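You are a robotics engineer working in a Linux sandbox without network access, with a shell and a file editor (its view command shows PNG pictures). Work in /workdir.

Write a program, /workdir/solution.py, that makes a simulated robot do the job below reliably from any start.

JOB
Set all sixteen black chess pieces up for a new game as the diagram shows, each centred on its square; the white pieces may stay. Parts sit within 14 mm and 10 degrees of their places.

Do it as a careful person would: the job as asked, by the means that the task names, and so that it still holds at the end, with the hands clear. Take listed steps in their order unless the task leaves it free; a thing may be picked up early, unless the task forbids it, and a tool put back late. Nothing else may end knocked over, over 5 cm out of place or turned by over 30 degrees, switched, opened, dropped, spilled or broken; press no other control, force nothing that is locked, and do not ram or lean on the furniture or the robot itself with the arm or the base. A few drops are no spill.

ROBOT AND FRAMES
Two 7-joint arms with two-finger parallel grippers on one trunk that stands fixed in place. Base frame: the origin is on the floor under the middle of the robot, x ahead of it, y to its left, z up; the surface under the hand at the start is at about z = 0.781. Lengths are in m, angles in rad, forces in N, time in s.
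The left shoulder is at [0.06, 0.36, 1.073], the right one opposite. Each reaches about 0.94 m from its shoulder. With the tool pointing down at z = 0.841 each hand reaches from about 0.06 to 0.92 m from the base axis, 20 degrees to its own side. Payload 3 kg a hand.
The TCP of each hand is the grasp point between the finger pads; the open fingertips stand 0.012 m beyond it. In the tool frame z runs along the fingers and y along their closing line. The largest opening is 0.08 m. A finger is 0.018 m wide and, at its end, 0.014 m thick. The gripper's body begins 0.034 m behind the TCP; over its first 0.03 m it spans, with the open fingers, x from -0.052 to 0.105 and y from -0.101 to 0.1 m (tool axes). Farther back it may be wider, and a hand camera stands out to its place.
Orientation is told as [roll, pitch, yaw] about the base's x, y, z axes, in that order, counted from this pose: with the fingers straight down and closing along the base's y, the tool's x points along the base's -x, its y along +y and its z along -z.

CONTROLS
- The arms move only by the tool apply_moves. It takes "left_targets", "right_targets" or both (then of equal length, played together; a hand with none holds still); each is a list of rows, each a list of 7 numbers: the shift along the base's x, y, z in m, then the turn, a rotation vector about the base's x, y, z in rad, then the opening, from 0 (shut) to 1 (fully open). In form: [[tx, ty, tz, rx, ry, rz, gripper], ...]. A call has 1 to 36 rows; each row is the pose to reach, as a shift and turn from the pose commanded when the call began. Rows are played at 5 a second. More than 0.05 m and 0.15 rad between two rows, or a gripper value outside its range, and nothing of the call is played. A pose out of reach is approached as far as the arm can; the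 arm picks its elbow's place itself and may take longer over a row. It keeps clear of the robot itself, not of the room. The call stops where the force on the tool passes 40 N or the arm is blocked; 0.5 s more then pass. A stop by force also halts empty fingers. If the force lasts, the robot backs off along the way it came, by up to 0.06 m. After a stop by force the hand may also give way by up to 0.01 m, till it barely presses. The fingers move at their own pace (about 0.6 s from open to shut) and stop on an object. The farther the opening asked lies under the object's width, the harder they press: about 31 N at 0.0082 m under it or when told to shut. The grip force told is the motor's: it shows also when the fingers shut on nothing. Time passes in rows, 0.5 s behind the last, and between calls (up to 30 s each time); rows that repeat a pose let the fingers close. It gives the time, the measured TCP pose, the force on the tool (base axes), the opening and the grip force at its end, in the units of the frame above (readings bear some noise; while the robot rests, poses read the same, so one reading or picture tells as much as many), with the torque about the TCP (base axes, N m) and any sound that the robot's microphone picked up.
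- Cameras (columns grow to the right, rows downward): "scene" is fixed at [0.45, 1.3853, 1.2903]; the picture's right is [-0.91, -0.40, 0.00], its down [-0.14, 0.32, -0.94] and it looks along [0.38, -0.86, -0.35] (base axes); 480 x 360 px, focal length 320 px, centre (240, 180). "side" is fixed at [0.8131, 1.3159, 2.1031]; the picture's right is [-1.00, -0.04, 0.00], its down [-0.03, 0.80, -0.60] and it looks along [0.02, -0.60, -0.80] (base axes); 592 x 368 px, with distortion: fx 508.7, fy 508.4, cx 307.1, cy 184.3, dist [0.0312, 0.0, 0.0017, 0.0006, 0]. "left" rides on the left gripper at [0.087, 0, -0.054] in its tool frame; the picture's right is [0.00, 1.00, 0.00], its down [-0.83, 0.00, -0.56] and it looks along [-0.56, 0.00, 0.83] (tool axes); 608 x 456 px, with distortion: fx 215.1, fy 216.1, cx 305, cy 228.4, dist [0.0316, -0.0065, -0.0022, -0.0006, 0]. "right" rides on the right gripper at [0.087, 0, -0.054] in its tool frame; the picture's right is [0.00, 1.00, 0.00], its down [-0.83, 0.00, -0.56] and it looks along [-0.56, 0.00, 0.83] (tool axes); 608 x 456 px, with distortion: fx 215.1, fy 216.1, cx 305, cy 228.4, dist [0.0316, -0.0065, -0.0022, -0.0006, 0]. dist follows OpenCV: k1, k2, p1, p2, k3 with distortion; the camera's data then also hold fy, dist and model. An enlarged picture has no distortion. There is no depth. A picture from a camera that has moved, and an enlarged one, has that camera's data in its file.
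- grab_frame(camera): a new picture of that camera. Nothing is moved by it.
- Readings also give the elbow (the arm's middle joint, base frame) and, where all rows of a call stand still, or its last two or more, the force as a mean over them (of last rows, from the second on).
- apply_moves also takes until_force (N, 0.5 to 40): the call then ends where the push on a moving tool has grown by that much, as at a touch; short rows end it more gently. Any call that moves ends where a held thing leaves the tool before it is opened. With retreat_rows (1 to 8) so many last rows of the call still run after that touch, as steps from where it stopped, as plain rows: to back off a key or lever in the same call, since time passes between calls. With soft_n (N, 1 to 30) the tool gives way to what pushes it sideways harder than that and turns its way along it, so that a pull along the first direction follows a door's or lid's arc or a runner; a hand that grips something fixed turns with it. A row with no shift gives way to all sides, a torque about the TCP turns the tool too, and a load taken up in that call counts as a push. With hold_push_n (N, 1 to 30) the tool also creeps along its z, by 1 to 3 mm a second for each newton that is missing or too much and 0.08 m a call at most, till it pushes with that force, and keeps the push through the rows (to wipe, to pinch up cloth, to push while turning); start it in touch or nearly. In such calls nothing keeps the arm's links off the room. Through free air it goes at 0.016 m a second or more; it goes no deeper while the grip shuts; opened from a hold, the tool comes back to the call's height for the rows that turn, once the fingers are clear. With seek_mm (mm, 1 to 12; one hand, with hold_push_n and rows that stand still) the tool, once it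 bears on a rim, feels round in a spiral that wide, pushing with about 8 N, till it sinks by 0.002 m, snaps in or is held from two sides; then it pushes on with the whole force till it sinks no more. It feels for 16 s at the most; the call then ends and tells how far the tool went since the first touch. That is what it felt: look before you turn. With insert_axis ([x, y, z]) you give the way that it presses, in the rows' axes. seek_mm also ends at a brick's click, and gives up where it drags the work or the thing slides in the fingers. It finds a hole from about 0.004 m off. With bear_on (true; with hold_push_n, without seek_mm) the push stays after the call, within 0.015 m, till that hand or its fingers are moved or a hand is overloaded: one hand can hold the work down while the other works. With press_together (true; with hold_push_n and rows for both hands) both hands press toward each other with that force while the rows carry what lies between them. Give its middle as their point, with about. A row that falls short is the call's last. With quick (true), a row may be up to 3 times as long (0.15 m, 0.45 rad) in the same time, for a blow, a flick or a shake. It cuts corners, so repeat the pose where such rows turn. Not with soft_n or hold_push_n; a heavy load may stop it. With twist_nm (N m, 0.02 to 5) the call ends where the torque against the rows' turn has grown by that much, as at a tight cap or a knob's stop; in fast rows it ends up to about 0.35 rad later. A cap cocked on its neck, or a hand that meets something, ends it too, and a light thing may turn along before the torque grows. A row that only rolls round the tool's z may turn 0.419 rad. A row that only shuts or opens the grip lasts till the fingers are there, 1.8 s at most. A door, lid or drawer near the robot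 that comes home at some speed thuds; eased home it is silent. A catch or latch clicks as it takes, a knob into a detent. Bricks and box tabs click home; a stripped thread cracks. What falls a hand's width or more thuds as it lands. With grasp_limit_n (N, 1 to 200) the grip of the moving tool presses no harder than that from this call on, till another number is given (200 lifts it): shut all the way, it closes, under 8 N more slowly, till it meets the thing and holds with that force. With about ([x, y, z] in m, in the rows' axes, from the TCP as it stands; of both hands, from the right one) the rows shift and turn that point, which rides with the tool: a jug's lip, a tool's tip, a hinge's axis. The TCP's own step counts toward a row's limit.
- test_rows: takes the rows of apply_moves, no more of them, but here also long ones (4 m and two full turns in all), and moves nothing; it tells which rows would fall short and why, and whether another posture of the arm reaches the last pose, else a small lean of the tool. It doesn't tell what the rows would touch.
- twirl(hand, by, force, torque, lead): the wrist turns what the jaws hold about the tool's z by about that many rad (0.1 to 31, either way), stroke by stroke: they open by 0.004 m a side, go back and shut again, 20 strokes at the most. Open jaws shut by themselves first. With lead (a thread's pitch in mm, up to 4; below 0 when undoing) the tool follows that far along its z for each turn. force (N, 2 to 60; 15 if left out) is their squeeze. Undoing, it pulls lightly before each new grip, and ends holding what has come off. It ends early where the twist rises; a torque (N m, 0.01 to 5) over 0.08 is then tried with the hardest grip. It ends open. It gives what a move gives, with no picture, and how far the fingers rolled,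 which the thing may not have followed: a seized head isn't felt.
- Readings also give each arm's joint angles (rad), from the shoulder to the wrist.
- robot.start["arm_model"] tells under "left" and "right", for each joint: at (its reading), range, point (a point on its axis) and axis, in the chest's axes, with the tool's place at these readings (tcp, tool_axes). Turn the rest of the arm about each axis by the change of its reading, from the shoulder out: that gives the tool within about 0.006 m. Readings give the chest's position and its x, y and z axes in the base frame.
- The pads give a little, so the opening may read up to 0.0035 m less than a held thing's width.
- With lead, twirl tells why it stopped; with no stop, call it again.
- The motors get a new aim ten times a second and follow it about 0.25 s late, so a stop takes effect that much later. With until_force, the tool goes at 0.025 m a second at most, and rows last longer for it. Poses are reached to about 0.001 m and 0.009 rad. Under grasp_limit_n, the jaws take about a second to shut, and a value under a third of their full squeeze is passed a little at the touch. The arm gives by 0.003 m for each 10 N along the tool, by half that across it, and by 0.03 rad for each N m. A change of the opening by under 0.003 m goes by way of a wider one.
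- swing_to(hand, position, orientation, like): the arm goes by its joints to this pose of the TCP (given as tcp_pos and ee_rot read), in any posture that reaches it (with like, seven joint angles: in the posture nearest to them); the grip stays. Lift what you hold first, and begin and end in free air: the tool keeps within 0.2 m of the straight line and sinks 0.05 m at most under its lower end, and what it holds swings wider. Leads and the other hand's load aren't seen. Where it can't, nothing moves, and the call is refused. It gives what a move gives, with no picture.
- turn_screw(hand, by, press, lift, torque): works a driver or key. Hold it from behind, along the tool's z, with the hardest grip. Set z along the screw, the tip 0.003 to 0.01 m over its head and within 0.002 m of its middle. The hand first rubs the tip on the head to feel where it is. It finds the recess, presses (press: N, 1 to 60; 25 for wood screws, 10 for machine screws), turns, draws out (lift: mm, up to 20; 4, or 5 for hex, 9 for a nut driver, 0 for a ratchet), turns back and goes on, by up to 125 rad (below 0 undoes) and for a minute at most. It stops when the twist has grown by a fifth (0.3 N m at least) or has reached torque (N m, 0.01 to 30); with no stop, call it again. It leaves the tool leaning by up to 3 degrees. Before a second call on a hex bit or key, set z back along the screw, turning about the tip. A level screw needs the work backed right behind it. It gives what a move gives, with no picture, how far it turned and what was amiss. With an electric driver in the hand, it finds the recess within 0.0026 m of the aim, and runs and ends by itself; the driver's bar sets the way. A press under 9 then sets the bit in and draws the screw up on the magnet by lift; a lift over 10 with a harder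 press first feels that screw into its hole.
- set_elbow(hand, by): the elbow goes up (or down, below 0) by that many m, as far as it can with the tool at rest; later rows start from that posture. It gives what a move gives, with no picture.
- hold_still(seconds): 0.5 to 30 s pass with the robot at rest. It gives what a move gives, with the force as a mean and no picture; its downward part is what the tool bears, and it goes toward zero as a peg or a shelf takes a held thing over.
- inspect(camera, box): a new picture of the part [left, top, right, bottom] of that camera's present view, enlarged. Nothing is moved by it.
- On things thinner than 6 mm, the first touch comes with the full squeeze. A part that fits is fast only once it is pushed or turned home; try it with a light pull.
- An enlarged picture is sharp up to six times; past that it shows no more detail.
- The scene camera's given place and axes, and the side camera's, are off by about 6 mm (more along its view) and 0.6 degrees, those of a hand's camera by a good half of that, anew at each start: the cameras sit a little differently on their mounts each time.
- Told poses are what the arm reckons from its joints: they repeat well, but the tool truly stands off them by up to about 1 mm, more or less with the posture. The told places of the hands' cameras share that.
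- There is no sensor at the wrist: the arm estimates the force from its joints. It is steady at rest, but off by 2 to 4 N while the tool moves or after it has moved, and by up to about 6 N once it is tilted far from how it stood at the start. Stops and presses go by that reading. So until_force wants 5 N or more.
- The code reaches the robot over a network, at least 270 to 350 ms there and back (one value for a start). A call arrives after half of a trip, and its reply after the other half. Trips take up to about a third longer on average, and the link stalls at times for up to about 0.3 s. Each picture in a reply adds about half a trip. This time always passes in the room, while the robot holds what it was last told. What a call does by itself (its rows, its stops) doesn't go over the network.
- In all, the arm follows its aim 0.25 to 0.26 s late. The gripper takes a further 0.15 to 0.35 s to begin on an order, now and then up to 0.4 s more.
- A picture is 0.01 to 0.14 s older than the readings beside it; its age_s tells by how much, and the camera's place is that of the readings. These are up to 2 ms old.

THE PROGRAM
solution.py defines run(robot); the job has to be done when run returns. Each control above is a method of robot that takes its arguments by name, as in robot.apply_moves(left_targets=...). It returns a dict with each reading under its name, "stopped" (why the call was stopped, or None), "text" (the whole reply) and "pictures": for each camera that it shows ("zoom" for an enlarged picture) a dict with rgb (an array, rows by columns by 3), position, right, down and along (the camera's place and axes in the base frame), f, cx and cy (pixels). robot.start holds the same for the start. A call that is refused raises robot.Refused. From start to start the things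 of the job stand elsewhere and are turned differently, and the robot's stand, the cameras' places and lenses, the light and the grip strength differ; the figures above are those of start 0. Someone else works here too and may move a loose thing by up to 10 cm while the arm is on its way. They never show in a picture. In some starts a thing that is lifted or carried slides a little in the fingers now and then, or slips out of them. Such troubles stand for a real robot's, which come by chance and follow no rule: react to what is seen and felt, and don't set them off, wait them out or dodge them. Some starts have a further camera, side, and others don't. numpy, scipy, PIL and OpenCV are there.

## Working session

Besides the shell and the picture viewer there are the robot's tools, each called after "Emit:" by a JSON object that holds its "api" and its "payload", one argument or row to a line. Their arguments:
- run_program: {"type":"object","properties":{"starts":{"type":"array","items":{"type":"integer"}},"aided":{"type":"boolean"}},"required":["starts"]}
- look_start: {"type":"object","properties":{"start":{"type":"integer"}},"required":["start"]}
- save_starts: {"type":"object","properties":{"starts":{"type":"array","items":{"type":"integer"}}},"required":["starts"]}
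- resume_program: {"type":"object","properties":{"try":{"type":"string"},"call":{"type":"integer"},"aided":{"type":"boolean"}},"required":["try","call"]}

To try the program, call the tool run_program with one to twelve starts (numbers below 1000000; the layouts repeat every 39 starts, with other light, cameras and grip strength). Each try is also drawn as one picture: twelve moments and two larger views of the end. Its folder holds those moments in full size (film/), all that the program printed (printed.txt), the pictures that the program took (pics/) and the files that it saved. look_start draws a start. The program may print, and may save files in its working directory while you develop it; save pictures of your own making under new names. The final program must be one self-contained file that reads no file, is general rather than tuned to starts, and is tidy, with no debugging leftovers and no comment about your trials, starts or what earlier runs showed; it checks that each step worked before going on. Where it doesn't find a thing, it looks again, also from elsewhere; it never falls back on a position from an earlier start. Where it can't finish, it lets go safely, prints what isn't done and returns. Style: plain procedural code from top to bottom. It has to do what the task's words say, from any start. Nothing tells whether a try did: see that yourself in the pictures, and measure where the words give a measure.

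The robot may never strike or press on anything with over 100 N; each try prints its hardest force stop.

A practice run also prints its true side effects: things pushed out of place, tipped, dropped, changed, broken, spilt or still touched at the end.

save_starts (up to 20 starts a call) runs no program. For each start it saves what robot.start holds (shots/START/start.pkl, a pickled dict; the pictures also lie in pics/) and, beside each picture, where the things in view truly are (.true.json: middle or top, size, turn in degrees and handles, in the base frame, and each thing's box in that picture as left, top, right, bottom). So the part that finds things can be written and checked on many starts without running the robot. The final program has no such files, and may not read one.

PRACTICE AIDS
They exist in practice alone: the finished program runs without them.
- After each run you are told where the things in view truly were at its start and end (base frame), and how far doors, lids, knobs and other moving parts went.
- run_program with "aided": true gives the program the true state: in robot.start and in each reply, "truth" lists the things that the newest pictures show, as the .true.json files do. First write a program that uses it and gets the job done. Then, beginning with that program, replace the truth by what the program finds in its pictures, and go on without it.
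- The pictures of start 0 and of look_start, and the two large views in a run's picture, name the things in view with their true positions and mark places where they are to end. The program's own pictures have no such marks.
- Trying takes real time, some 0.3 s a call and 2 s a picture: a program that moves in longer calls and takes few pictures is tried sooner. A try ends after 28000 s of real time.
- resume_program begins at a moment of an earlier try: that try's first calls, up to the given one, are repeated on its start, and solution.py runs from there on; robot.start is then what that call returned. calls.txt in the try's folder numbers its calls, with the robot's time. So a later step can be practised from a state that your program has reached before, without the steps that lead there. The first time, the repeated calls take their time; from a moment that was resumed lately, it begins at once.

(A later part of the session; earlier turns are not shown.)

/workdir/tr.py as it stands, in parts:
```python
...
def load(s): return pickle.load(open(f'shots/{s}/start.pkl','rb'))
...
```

View /workdir/runs/021_start355316/film.png

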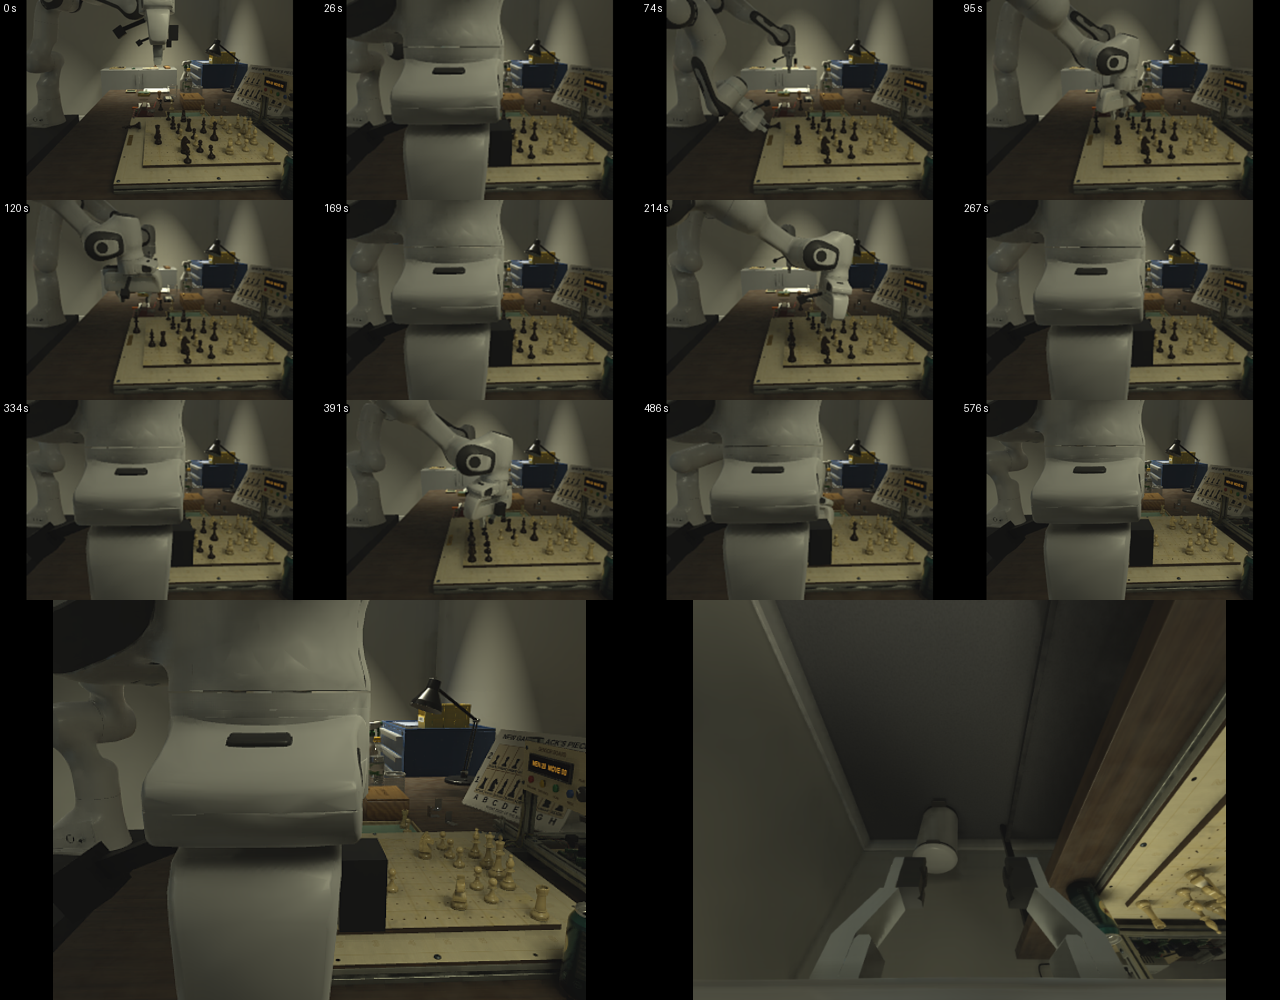

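```bash
cd /workdir && python - <<'EOF'
import pickle,glob,numpy as np,json
np.set_printoptions(precision=2,suppress=True)
for s in sorted(glob.glob('shots/*/start.pkl'),key=lambda s:int(s.split('/')[1])):
    S=pickle.load(open(s,'rb')); o=[]
    for c in ('scene','side'):
        if c in S['pictures']:
            p=np.array(S['pictures'][c]['position']); 
            d=min(np.linalg.norm(p-[0.6,sg*0.63,z]) for sg in(1,-1) for z in np.linspace(.99,1.3,10))
            o.append(f"{c} {p} d={d:.2f}")
    print(s.split('/')[1],*o)
EOF
ls runs/021_start355316/pics | tail -20; ls runs/021_start355316/pics | wc -l
```

```text
0 scene [0.45 1.39 1.29] d=0.77 side [0.81 1.32 2.1 ] d=1.08
1 scene [0.15 1.26 1.17] d=0.78 side [0.62 1.28 1.55] d=0.69
2 scene [0.12 1.5  1.31] d=0.99 side [0.32 1.24 1.92] d=0.91
3 scene [0.26 1.25 1.23] d=0.70 side [-0.11  1.63  1.93] d=1.38
4 scene [-0.    1.13  1.14] d=0.78 side [ 0.72 -0.4   1.82] d=0.59
5 scene [-0.19  1.32  1.56] d=1.08 side [0.42 1.27 1.52] d=0.70
6 scene [0.46 1.34 1.14] d=0.72 side [ 1.05 -0.62  1.5 ] d=0.49
7 scene [-0.03  1.08  1.31] d=0.77 side [0.72 1.17 1.67] d=0.66
8 scene [ 0.43 -0.8   1.16] d=0.24 side [0.76 1.31 1.61] d=0.77
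9 scene [0.35 1.35 1.39] d=0.76 side [1.44 1.29 1.88] d=1.22
10 scene [ 0.2  -0.76  1.13] d=0.42 side [0.68 1.21 1.52] d=0.63
11 scene [0.66 1.77 1.37] d=1.15 side [0.8  1.11 1.81] d=0.72
12 scene [ 0.6  -0.89  1.13] d=0.26 side [ 0.51 -0.45  1.83] d=0.57
13 scene [ 0.28 -1.18  1.18] d=0.64 side [0.24 1.12 1.51] d=0.64
14 scene [0.85 1.81 1.21] d=1.21 side [0.7  1.01 1.9 ] d=0.72
15 scene [0.59 1.47 1.13] d=0.84 side [0.61 1.19 1.72] d=0.70
16 scene [0.25 1.62 1.19] d=1.05 side [0.76 1.11 1.67] d=0.63
17 scene [0.22 1.6  1.41] d=1.05 side [0.74 0.94 1.91] d=0.70
18 scene [0.42 1.29 1.21] d=0.69 side [ 1.   -0.78  1.51] d=0.47
19 scene [0.45 1.29 1.39] d=0.68 side [0.37 1.82 1.98] d=1.39
20 scene [-0.18  1.27  1.49] d=1.03 side [0.16 0.84 1.74] d=0.65
21 scene [0.06 0.99 1.35] d=0.65 side [0.63 0.89 1.84] d=0.60
22 scene [ 0.34 -0.77  1.18] d=0.29 side [0.37 1.31 1.88] d=0.93
23 scene [0.28 1.57 1.26] d=0.99 side [0.86 0.98 1.8 ] d=0.66
24 scene [0.31 1.33 1.35] d=0.76 side [0.56 1.53 1.86] d=1.06
25 scene [ 0.17 -1.11  1.19] d=0.65 side [0.47 0.88 1.9 ] d=0.66
26 scene [0.23 1.02 1.39] d=0.55 side [ 0.79 -0.57  1.75] d=0.49
27 scene [ 0.78 -0.83  1.19] d=0.27 side [ 0.66 -0.84  1.91] d=0.65
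28 scene [0.27 1.26 1.35] d=0.71 side [0.41 1.85 2.  ] d=1.42
29 scene [0.28 1.18 1.14] d=0.63 side [ 0.8  -0.58  1.74] d=0.48
30 scene [ 0.08 -1.02  1.22] d=0.65 side [0.66 1.18 1.71] d=0.69
31 scene [0.21 1.13 1.39] d=0.63 side [0.64 1.36 1.9 ] d=0.95
32 scene [0.21 1.57 1.16] d=1.02 side [ 0.57 -0.4   1.84] d=0.59
33 scene [0.15 1.21 1.43] d=0.74 side [0.82 1.33 1.53] d=0.77
34 scene [0.   1.01 1.27] d=0.71 side [0.28 1.44 1.67] d=0.95
35 scene [ 0.51 -0.77  1.4 ] d=0.20 side [0.45 1.38 1.86] d=0.94
36 scene [0.04 1.1  1.25] d=0.74 side [0.72 1.1  1.73] d=0.65
37 scene [0.48 1.38 1.36] d=0.77 side [0.36 1.89 1.99] d=1.45
38 scene [-0.14  1.23  1.55] d=0.99 side [0.73 1.12 1.61] d=0.60
39 scene [0.42 2.08 1.6 ] d=1.49 side [0.84 1.33 1.52] d=0.78
1000 scene [ 0.47 -0.82  1.29] d=0.23 side [0.36 1.18 1.54] d=0.65
1001 scene [0.06 0.93 1.3 ] d=0.61 side [0.58 1.03 1.61] d=0.51
20002 scene [0.51 1.25 1.39] d=0.63 side [-0.09  1.17  1.71] d=0.97
20003 scene [0.17 1.12 1.38] d=0.66 side [0.15 1.72 1.96] d=1.35
300004 scene [0.   1.38 1.55] d=0.99 side [0.62 1.13 1.64] d=0.60
300005 scene [0.9  1.35 1.38] d=0.78 side [0.28 1.68 2.16] d=1.39
777777 scene [0.48 1.76 1.31] d=1.14 side [0.74 1.29 2.12] d=1.07
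999999 scene [-0.22 -0.18  1.25] d=0.94 side [0.77 1.26 1.66] d=0.74
254_zoom.json
254_zoom.png
263_zoom.json
263_zoom.png
267_zoom.json
267_zoom.png
269_zoom.json
269_zoom.png
271_zoom.json
271_zoom.png
273_zoom.json
273_zoom.png
278_zoom.json
278_zoom.png
280_zoom.json
280_zoom.png
282_zoom.json
282_zoom.png
284_zoom.json
284_zoom.png
130
```

```bash
cd /workdir && cat > pat.py <<'EOF'
import sys
for d in sys.argv[1:]:
    s=''.join({'apply_moves':'.','inspect':'I','set_elbow':'E','swing_to':'S','grab_frame':'G'}[l.split()[-1]] for l in open(d+'/calls.txt'))
    if s.count('E')>4: print(d.split('_')[-1],s, [i+1 for i,c in enumerate(s) if c=='E'])
EOF
python pat.py runs/021_*; echo; python pat.py runs/018_start57 runs/018_start64
```

```text
start168713 .E.I.I.I.I.E.I.I.I.I.I......I..I......I.I......I.I.......I.I......I.I......I.I......I..I......I.I......I.I......I..I......I.I......I..I......I.I......I...I......I.I.......IE.I.I.I.I.E.I.I.I.I...I......IE..I.I.I.I.E.I.I.I.I. [2, 12, 173, 183, 203, 214]
start355316 .E.I.I.I.I.E.I.I.I.I....I........I.I......I.IE..I.I.I.I.E.I.I.I.I.I......I.I......I..I......I.I......I...I......I.I......I.I......I.I......I...I......I.I......I.I......I...I......I.I......I.I.......I..I.......I.....I.......IE..I.I.I.I.E.I.I.I.I. [2, 12, 46, 57, 225, 236]
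start541569 .E.I.I.I.I.E.I.I.I.I.I......I.I......I.I......I..I.......IE..I.I.I.I.E.I.I.I.I.I......I.I......I.I......I.I......I.I......I.I......I...I......I.I......I..I......I...I......I..I.......I.I.......I.I......IE..I.I.I.I.E.I.I.I.I. [2, 12, 59, 70, 204, 215]
start696737 .E.I.I.I.I.E.I.I.I.I.I......I...I.......I.I......I.I......I..I.......I.I......I...I......I.I......I.I......I.I......I...I......I.I......I.I......I.I......I...I......I.I.......I....I.......IE.I.I.I.I.E.I.I.I.I.I......IE..I.I.I.I.E.I.I.I.I. [2, 12, 190, 200, 218, 229]
start700859 .E.I.I.I.I.E.I.I.I.I.I......I.I......I.I......I....I......I.I...E.I.I.I.I.E.I.I.I.I.I......I.I......I.I......I.I......I.I......I..I......I.I......I.I......I.I......I...I......I...I.......I..I........IE..I.I.I.I.E.I.I.I.I. [2, 12, 65, 75, 201, 212]

start57 .E.I.I.I.I.E.I.I.I.I.I......I...I........I.I......I.I......I..I.......I.I......I.I......I.I......I.I......I.I......I...I......I..I....E.I.I.I.I.E.I.I.I.I...I......I.I......I.I......I.I......I.I......I.I......I.I.......I...I.......IE..I.I.I.I.E.I.I.I.I. [2, 12, 135, 145, 232, 243]
start64 .E.I.I.I.I.E.I.I.I.I...I........I..I......I...I.......I....I.........I.I......I.I......I..I......I.I......I...I......I.I......I.I...E..I.I.I.I.E.I.I.I.I.I......I.I......I..I......I..I......I.I......I..I.......I..I......I.I......I.I.......IE..I.I.I.I.E.I.I.I.I. [2, 12, 133, 144, 240, 251]
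```

View /workdir/runs/021_start355316/pics/282_zoom.png

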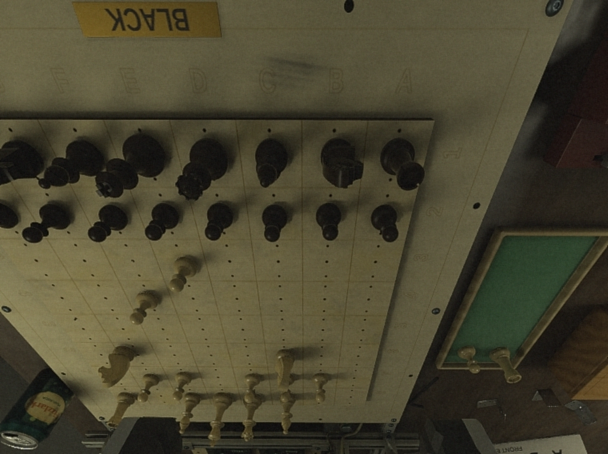

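```bash
cd /workdir && cat > why.py <<'EOF'
import sys,glob,cv2,numpy as np
rows=[]
for d in sys.argv[1:]:
    s=''.join({'apply_moves':'.','inspect':'I','set_elbow':'E','swing_to':'S','grab_frame':'G'}[l.split()[-1]] for l in open(d+'/calls.txt'))
    P=sorted(glob.glob(d+'/pics/*_zoom.png'),key=lambda p:int(p.split('/')[-1].split('_')[0])); assert len(P)==s.count('I'),(len(P),s.count('I'))
    for e in [i for i,c in enumerate(s) if c=='E'][2:-2:2]:
        k=s[:e].count('I'); ims=[]
        for j in (k-2,k-1,k+1):
            im=cv2.imread(P[j]); im=np.clip(im*(150/np.percentile(im,80)),0,255).astype(np.uint8); im=cv2.resize(im,(500,375),interpolation=cv2.INTER_AREA)
            cv2.putText(im,f"{d.split('start')[-1]} pic{j}",(5,18),0,.55,(0,0,255),2); ims.append(im)
        rows.append(np.hstack(ims))
for i in range(0,len(rows),3): cv2.imwrite(f'why{i//3}.png',np.vstack(rows[i:i+3]))
print(len(rows))
EOF
python why.py runs/021_*
```

```text
5
```

View /workdir/why0.png

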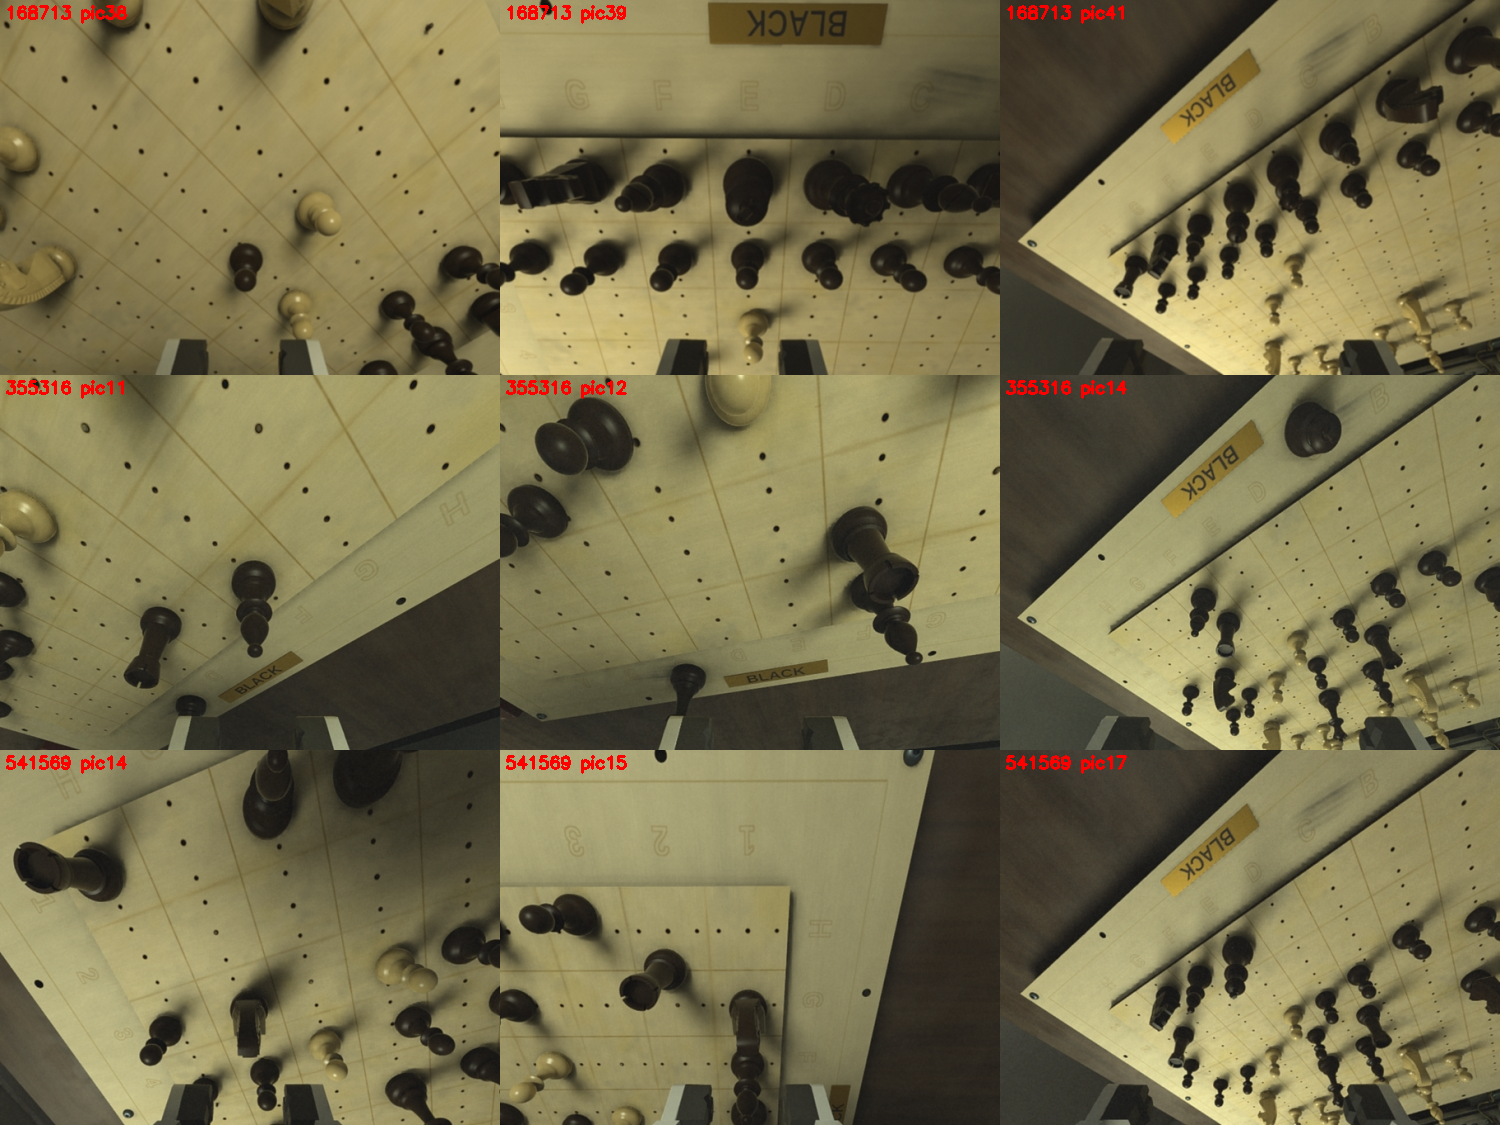

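View /workdir/why1.png

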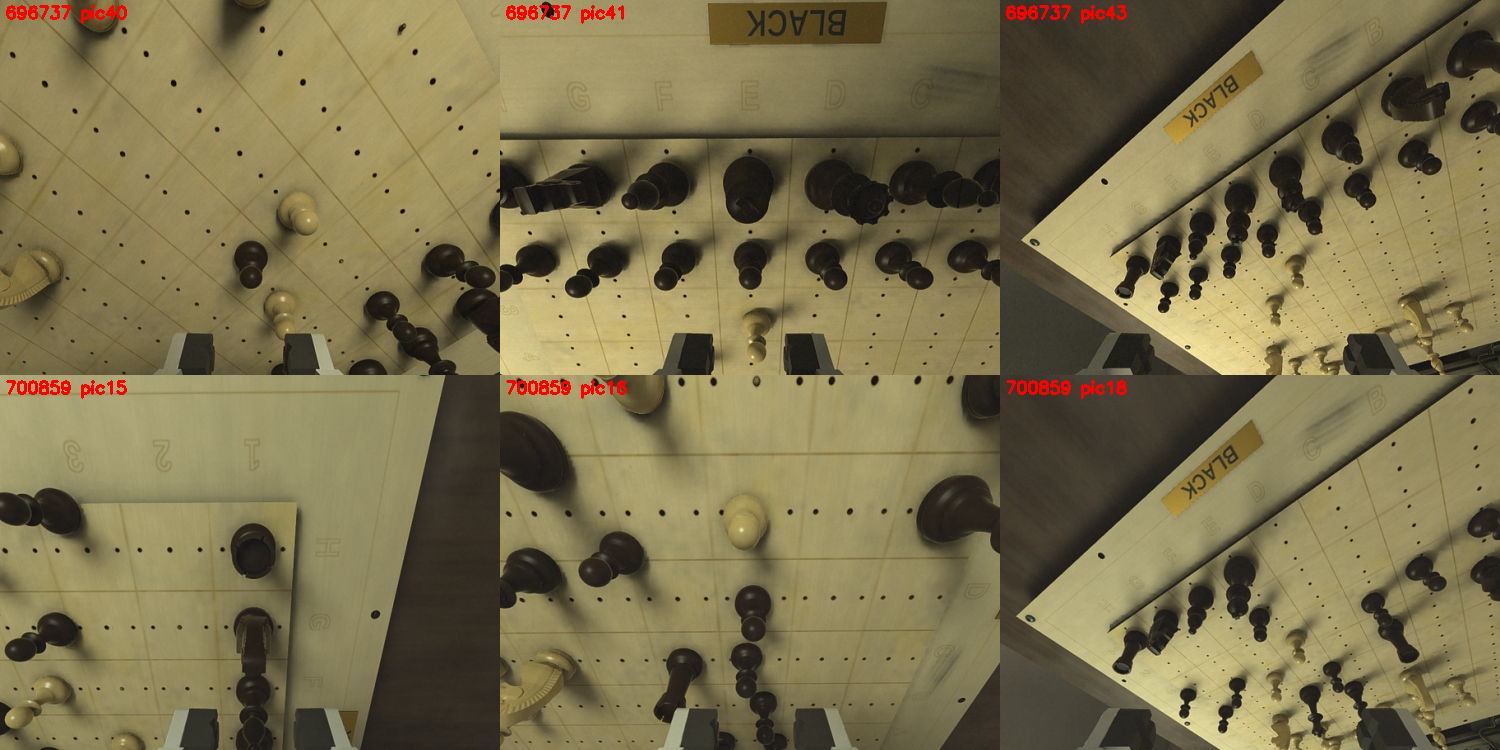

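```bash
cd /workdir && python - <<'EOF'
import glob,cv2,numpy as np
rows=[]
for d in ['runs/021_start168713','runs/021_start696737']:
    P=sorted(glob.glob(d+'/pics/*_zoom.png'),key=lambda p:int(p.split('/')[-1].split('_')[0])); ims=[]
    for j in (-10,-9):
        im=cv2.imread(P[j]); im=np.clip(im*(170/np.percentile(im,80)),0,255).astype(np.uint8); ims.append(im)
    rows.append(np.hstack(ims))
cv2.imwrite('why2.png',np.vstack(rows))
EOF
```

```text
(no output)
```

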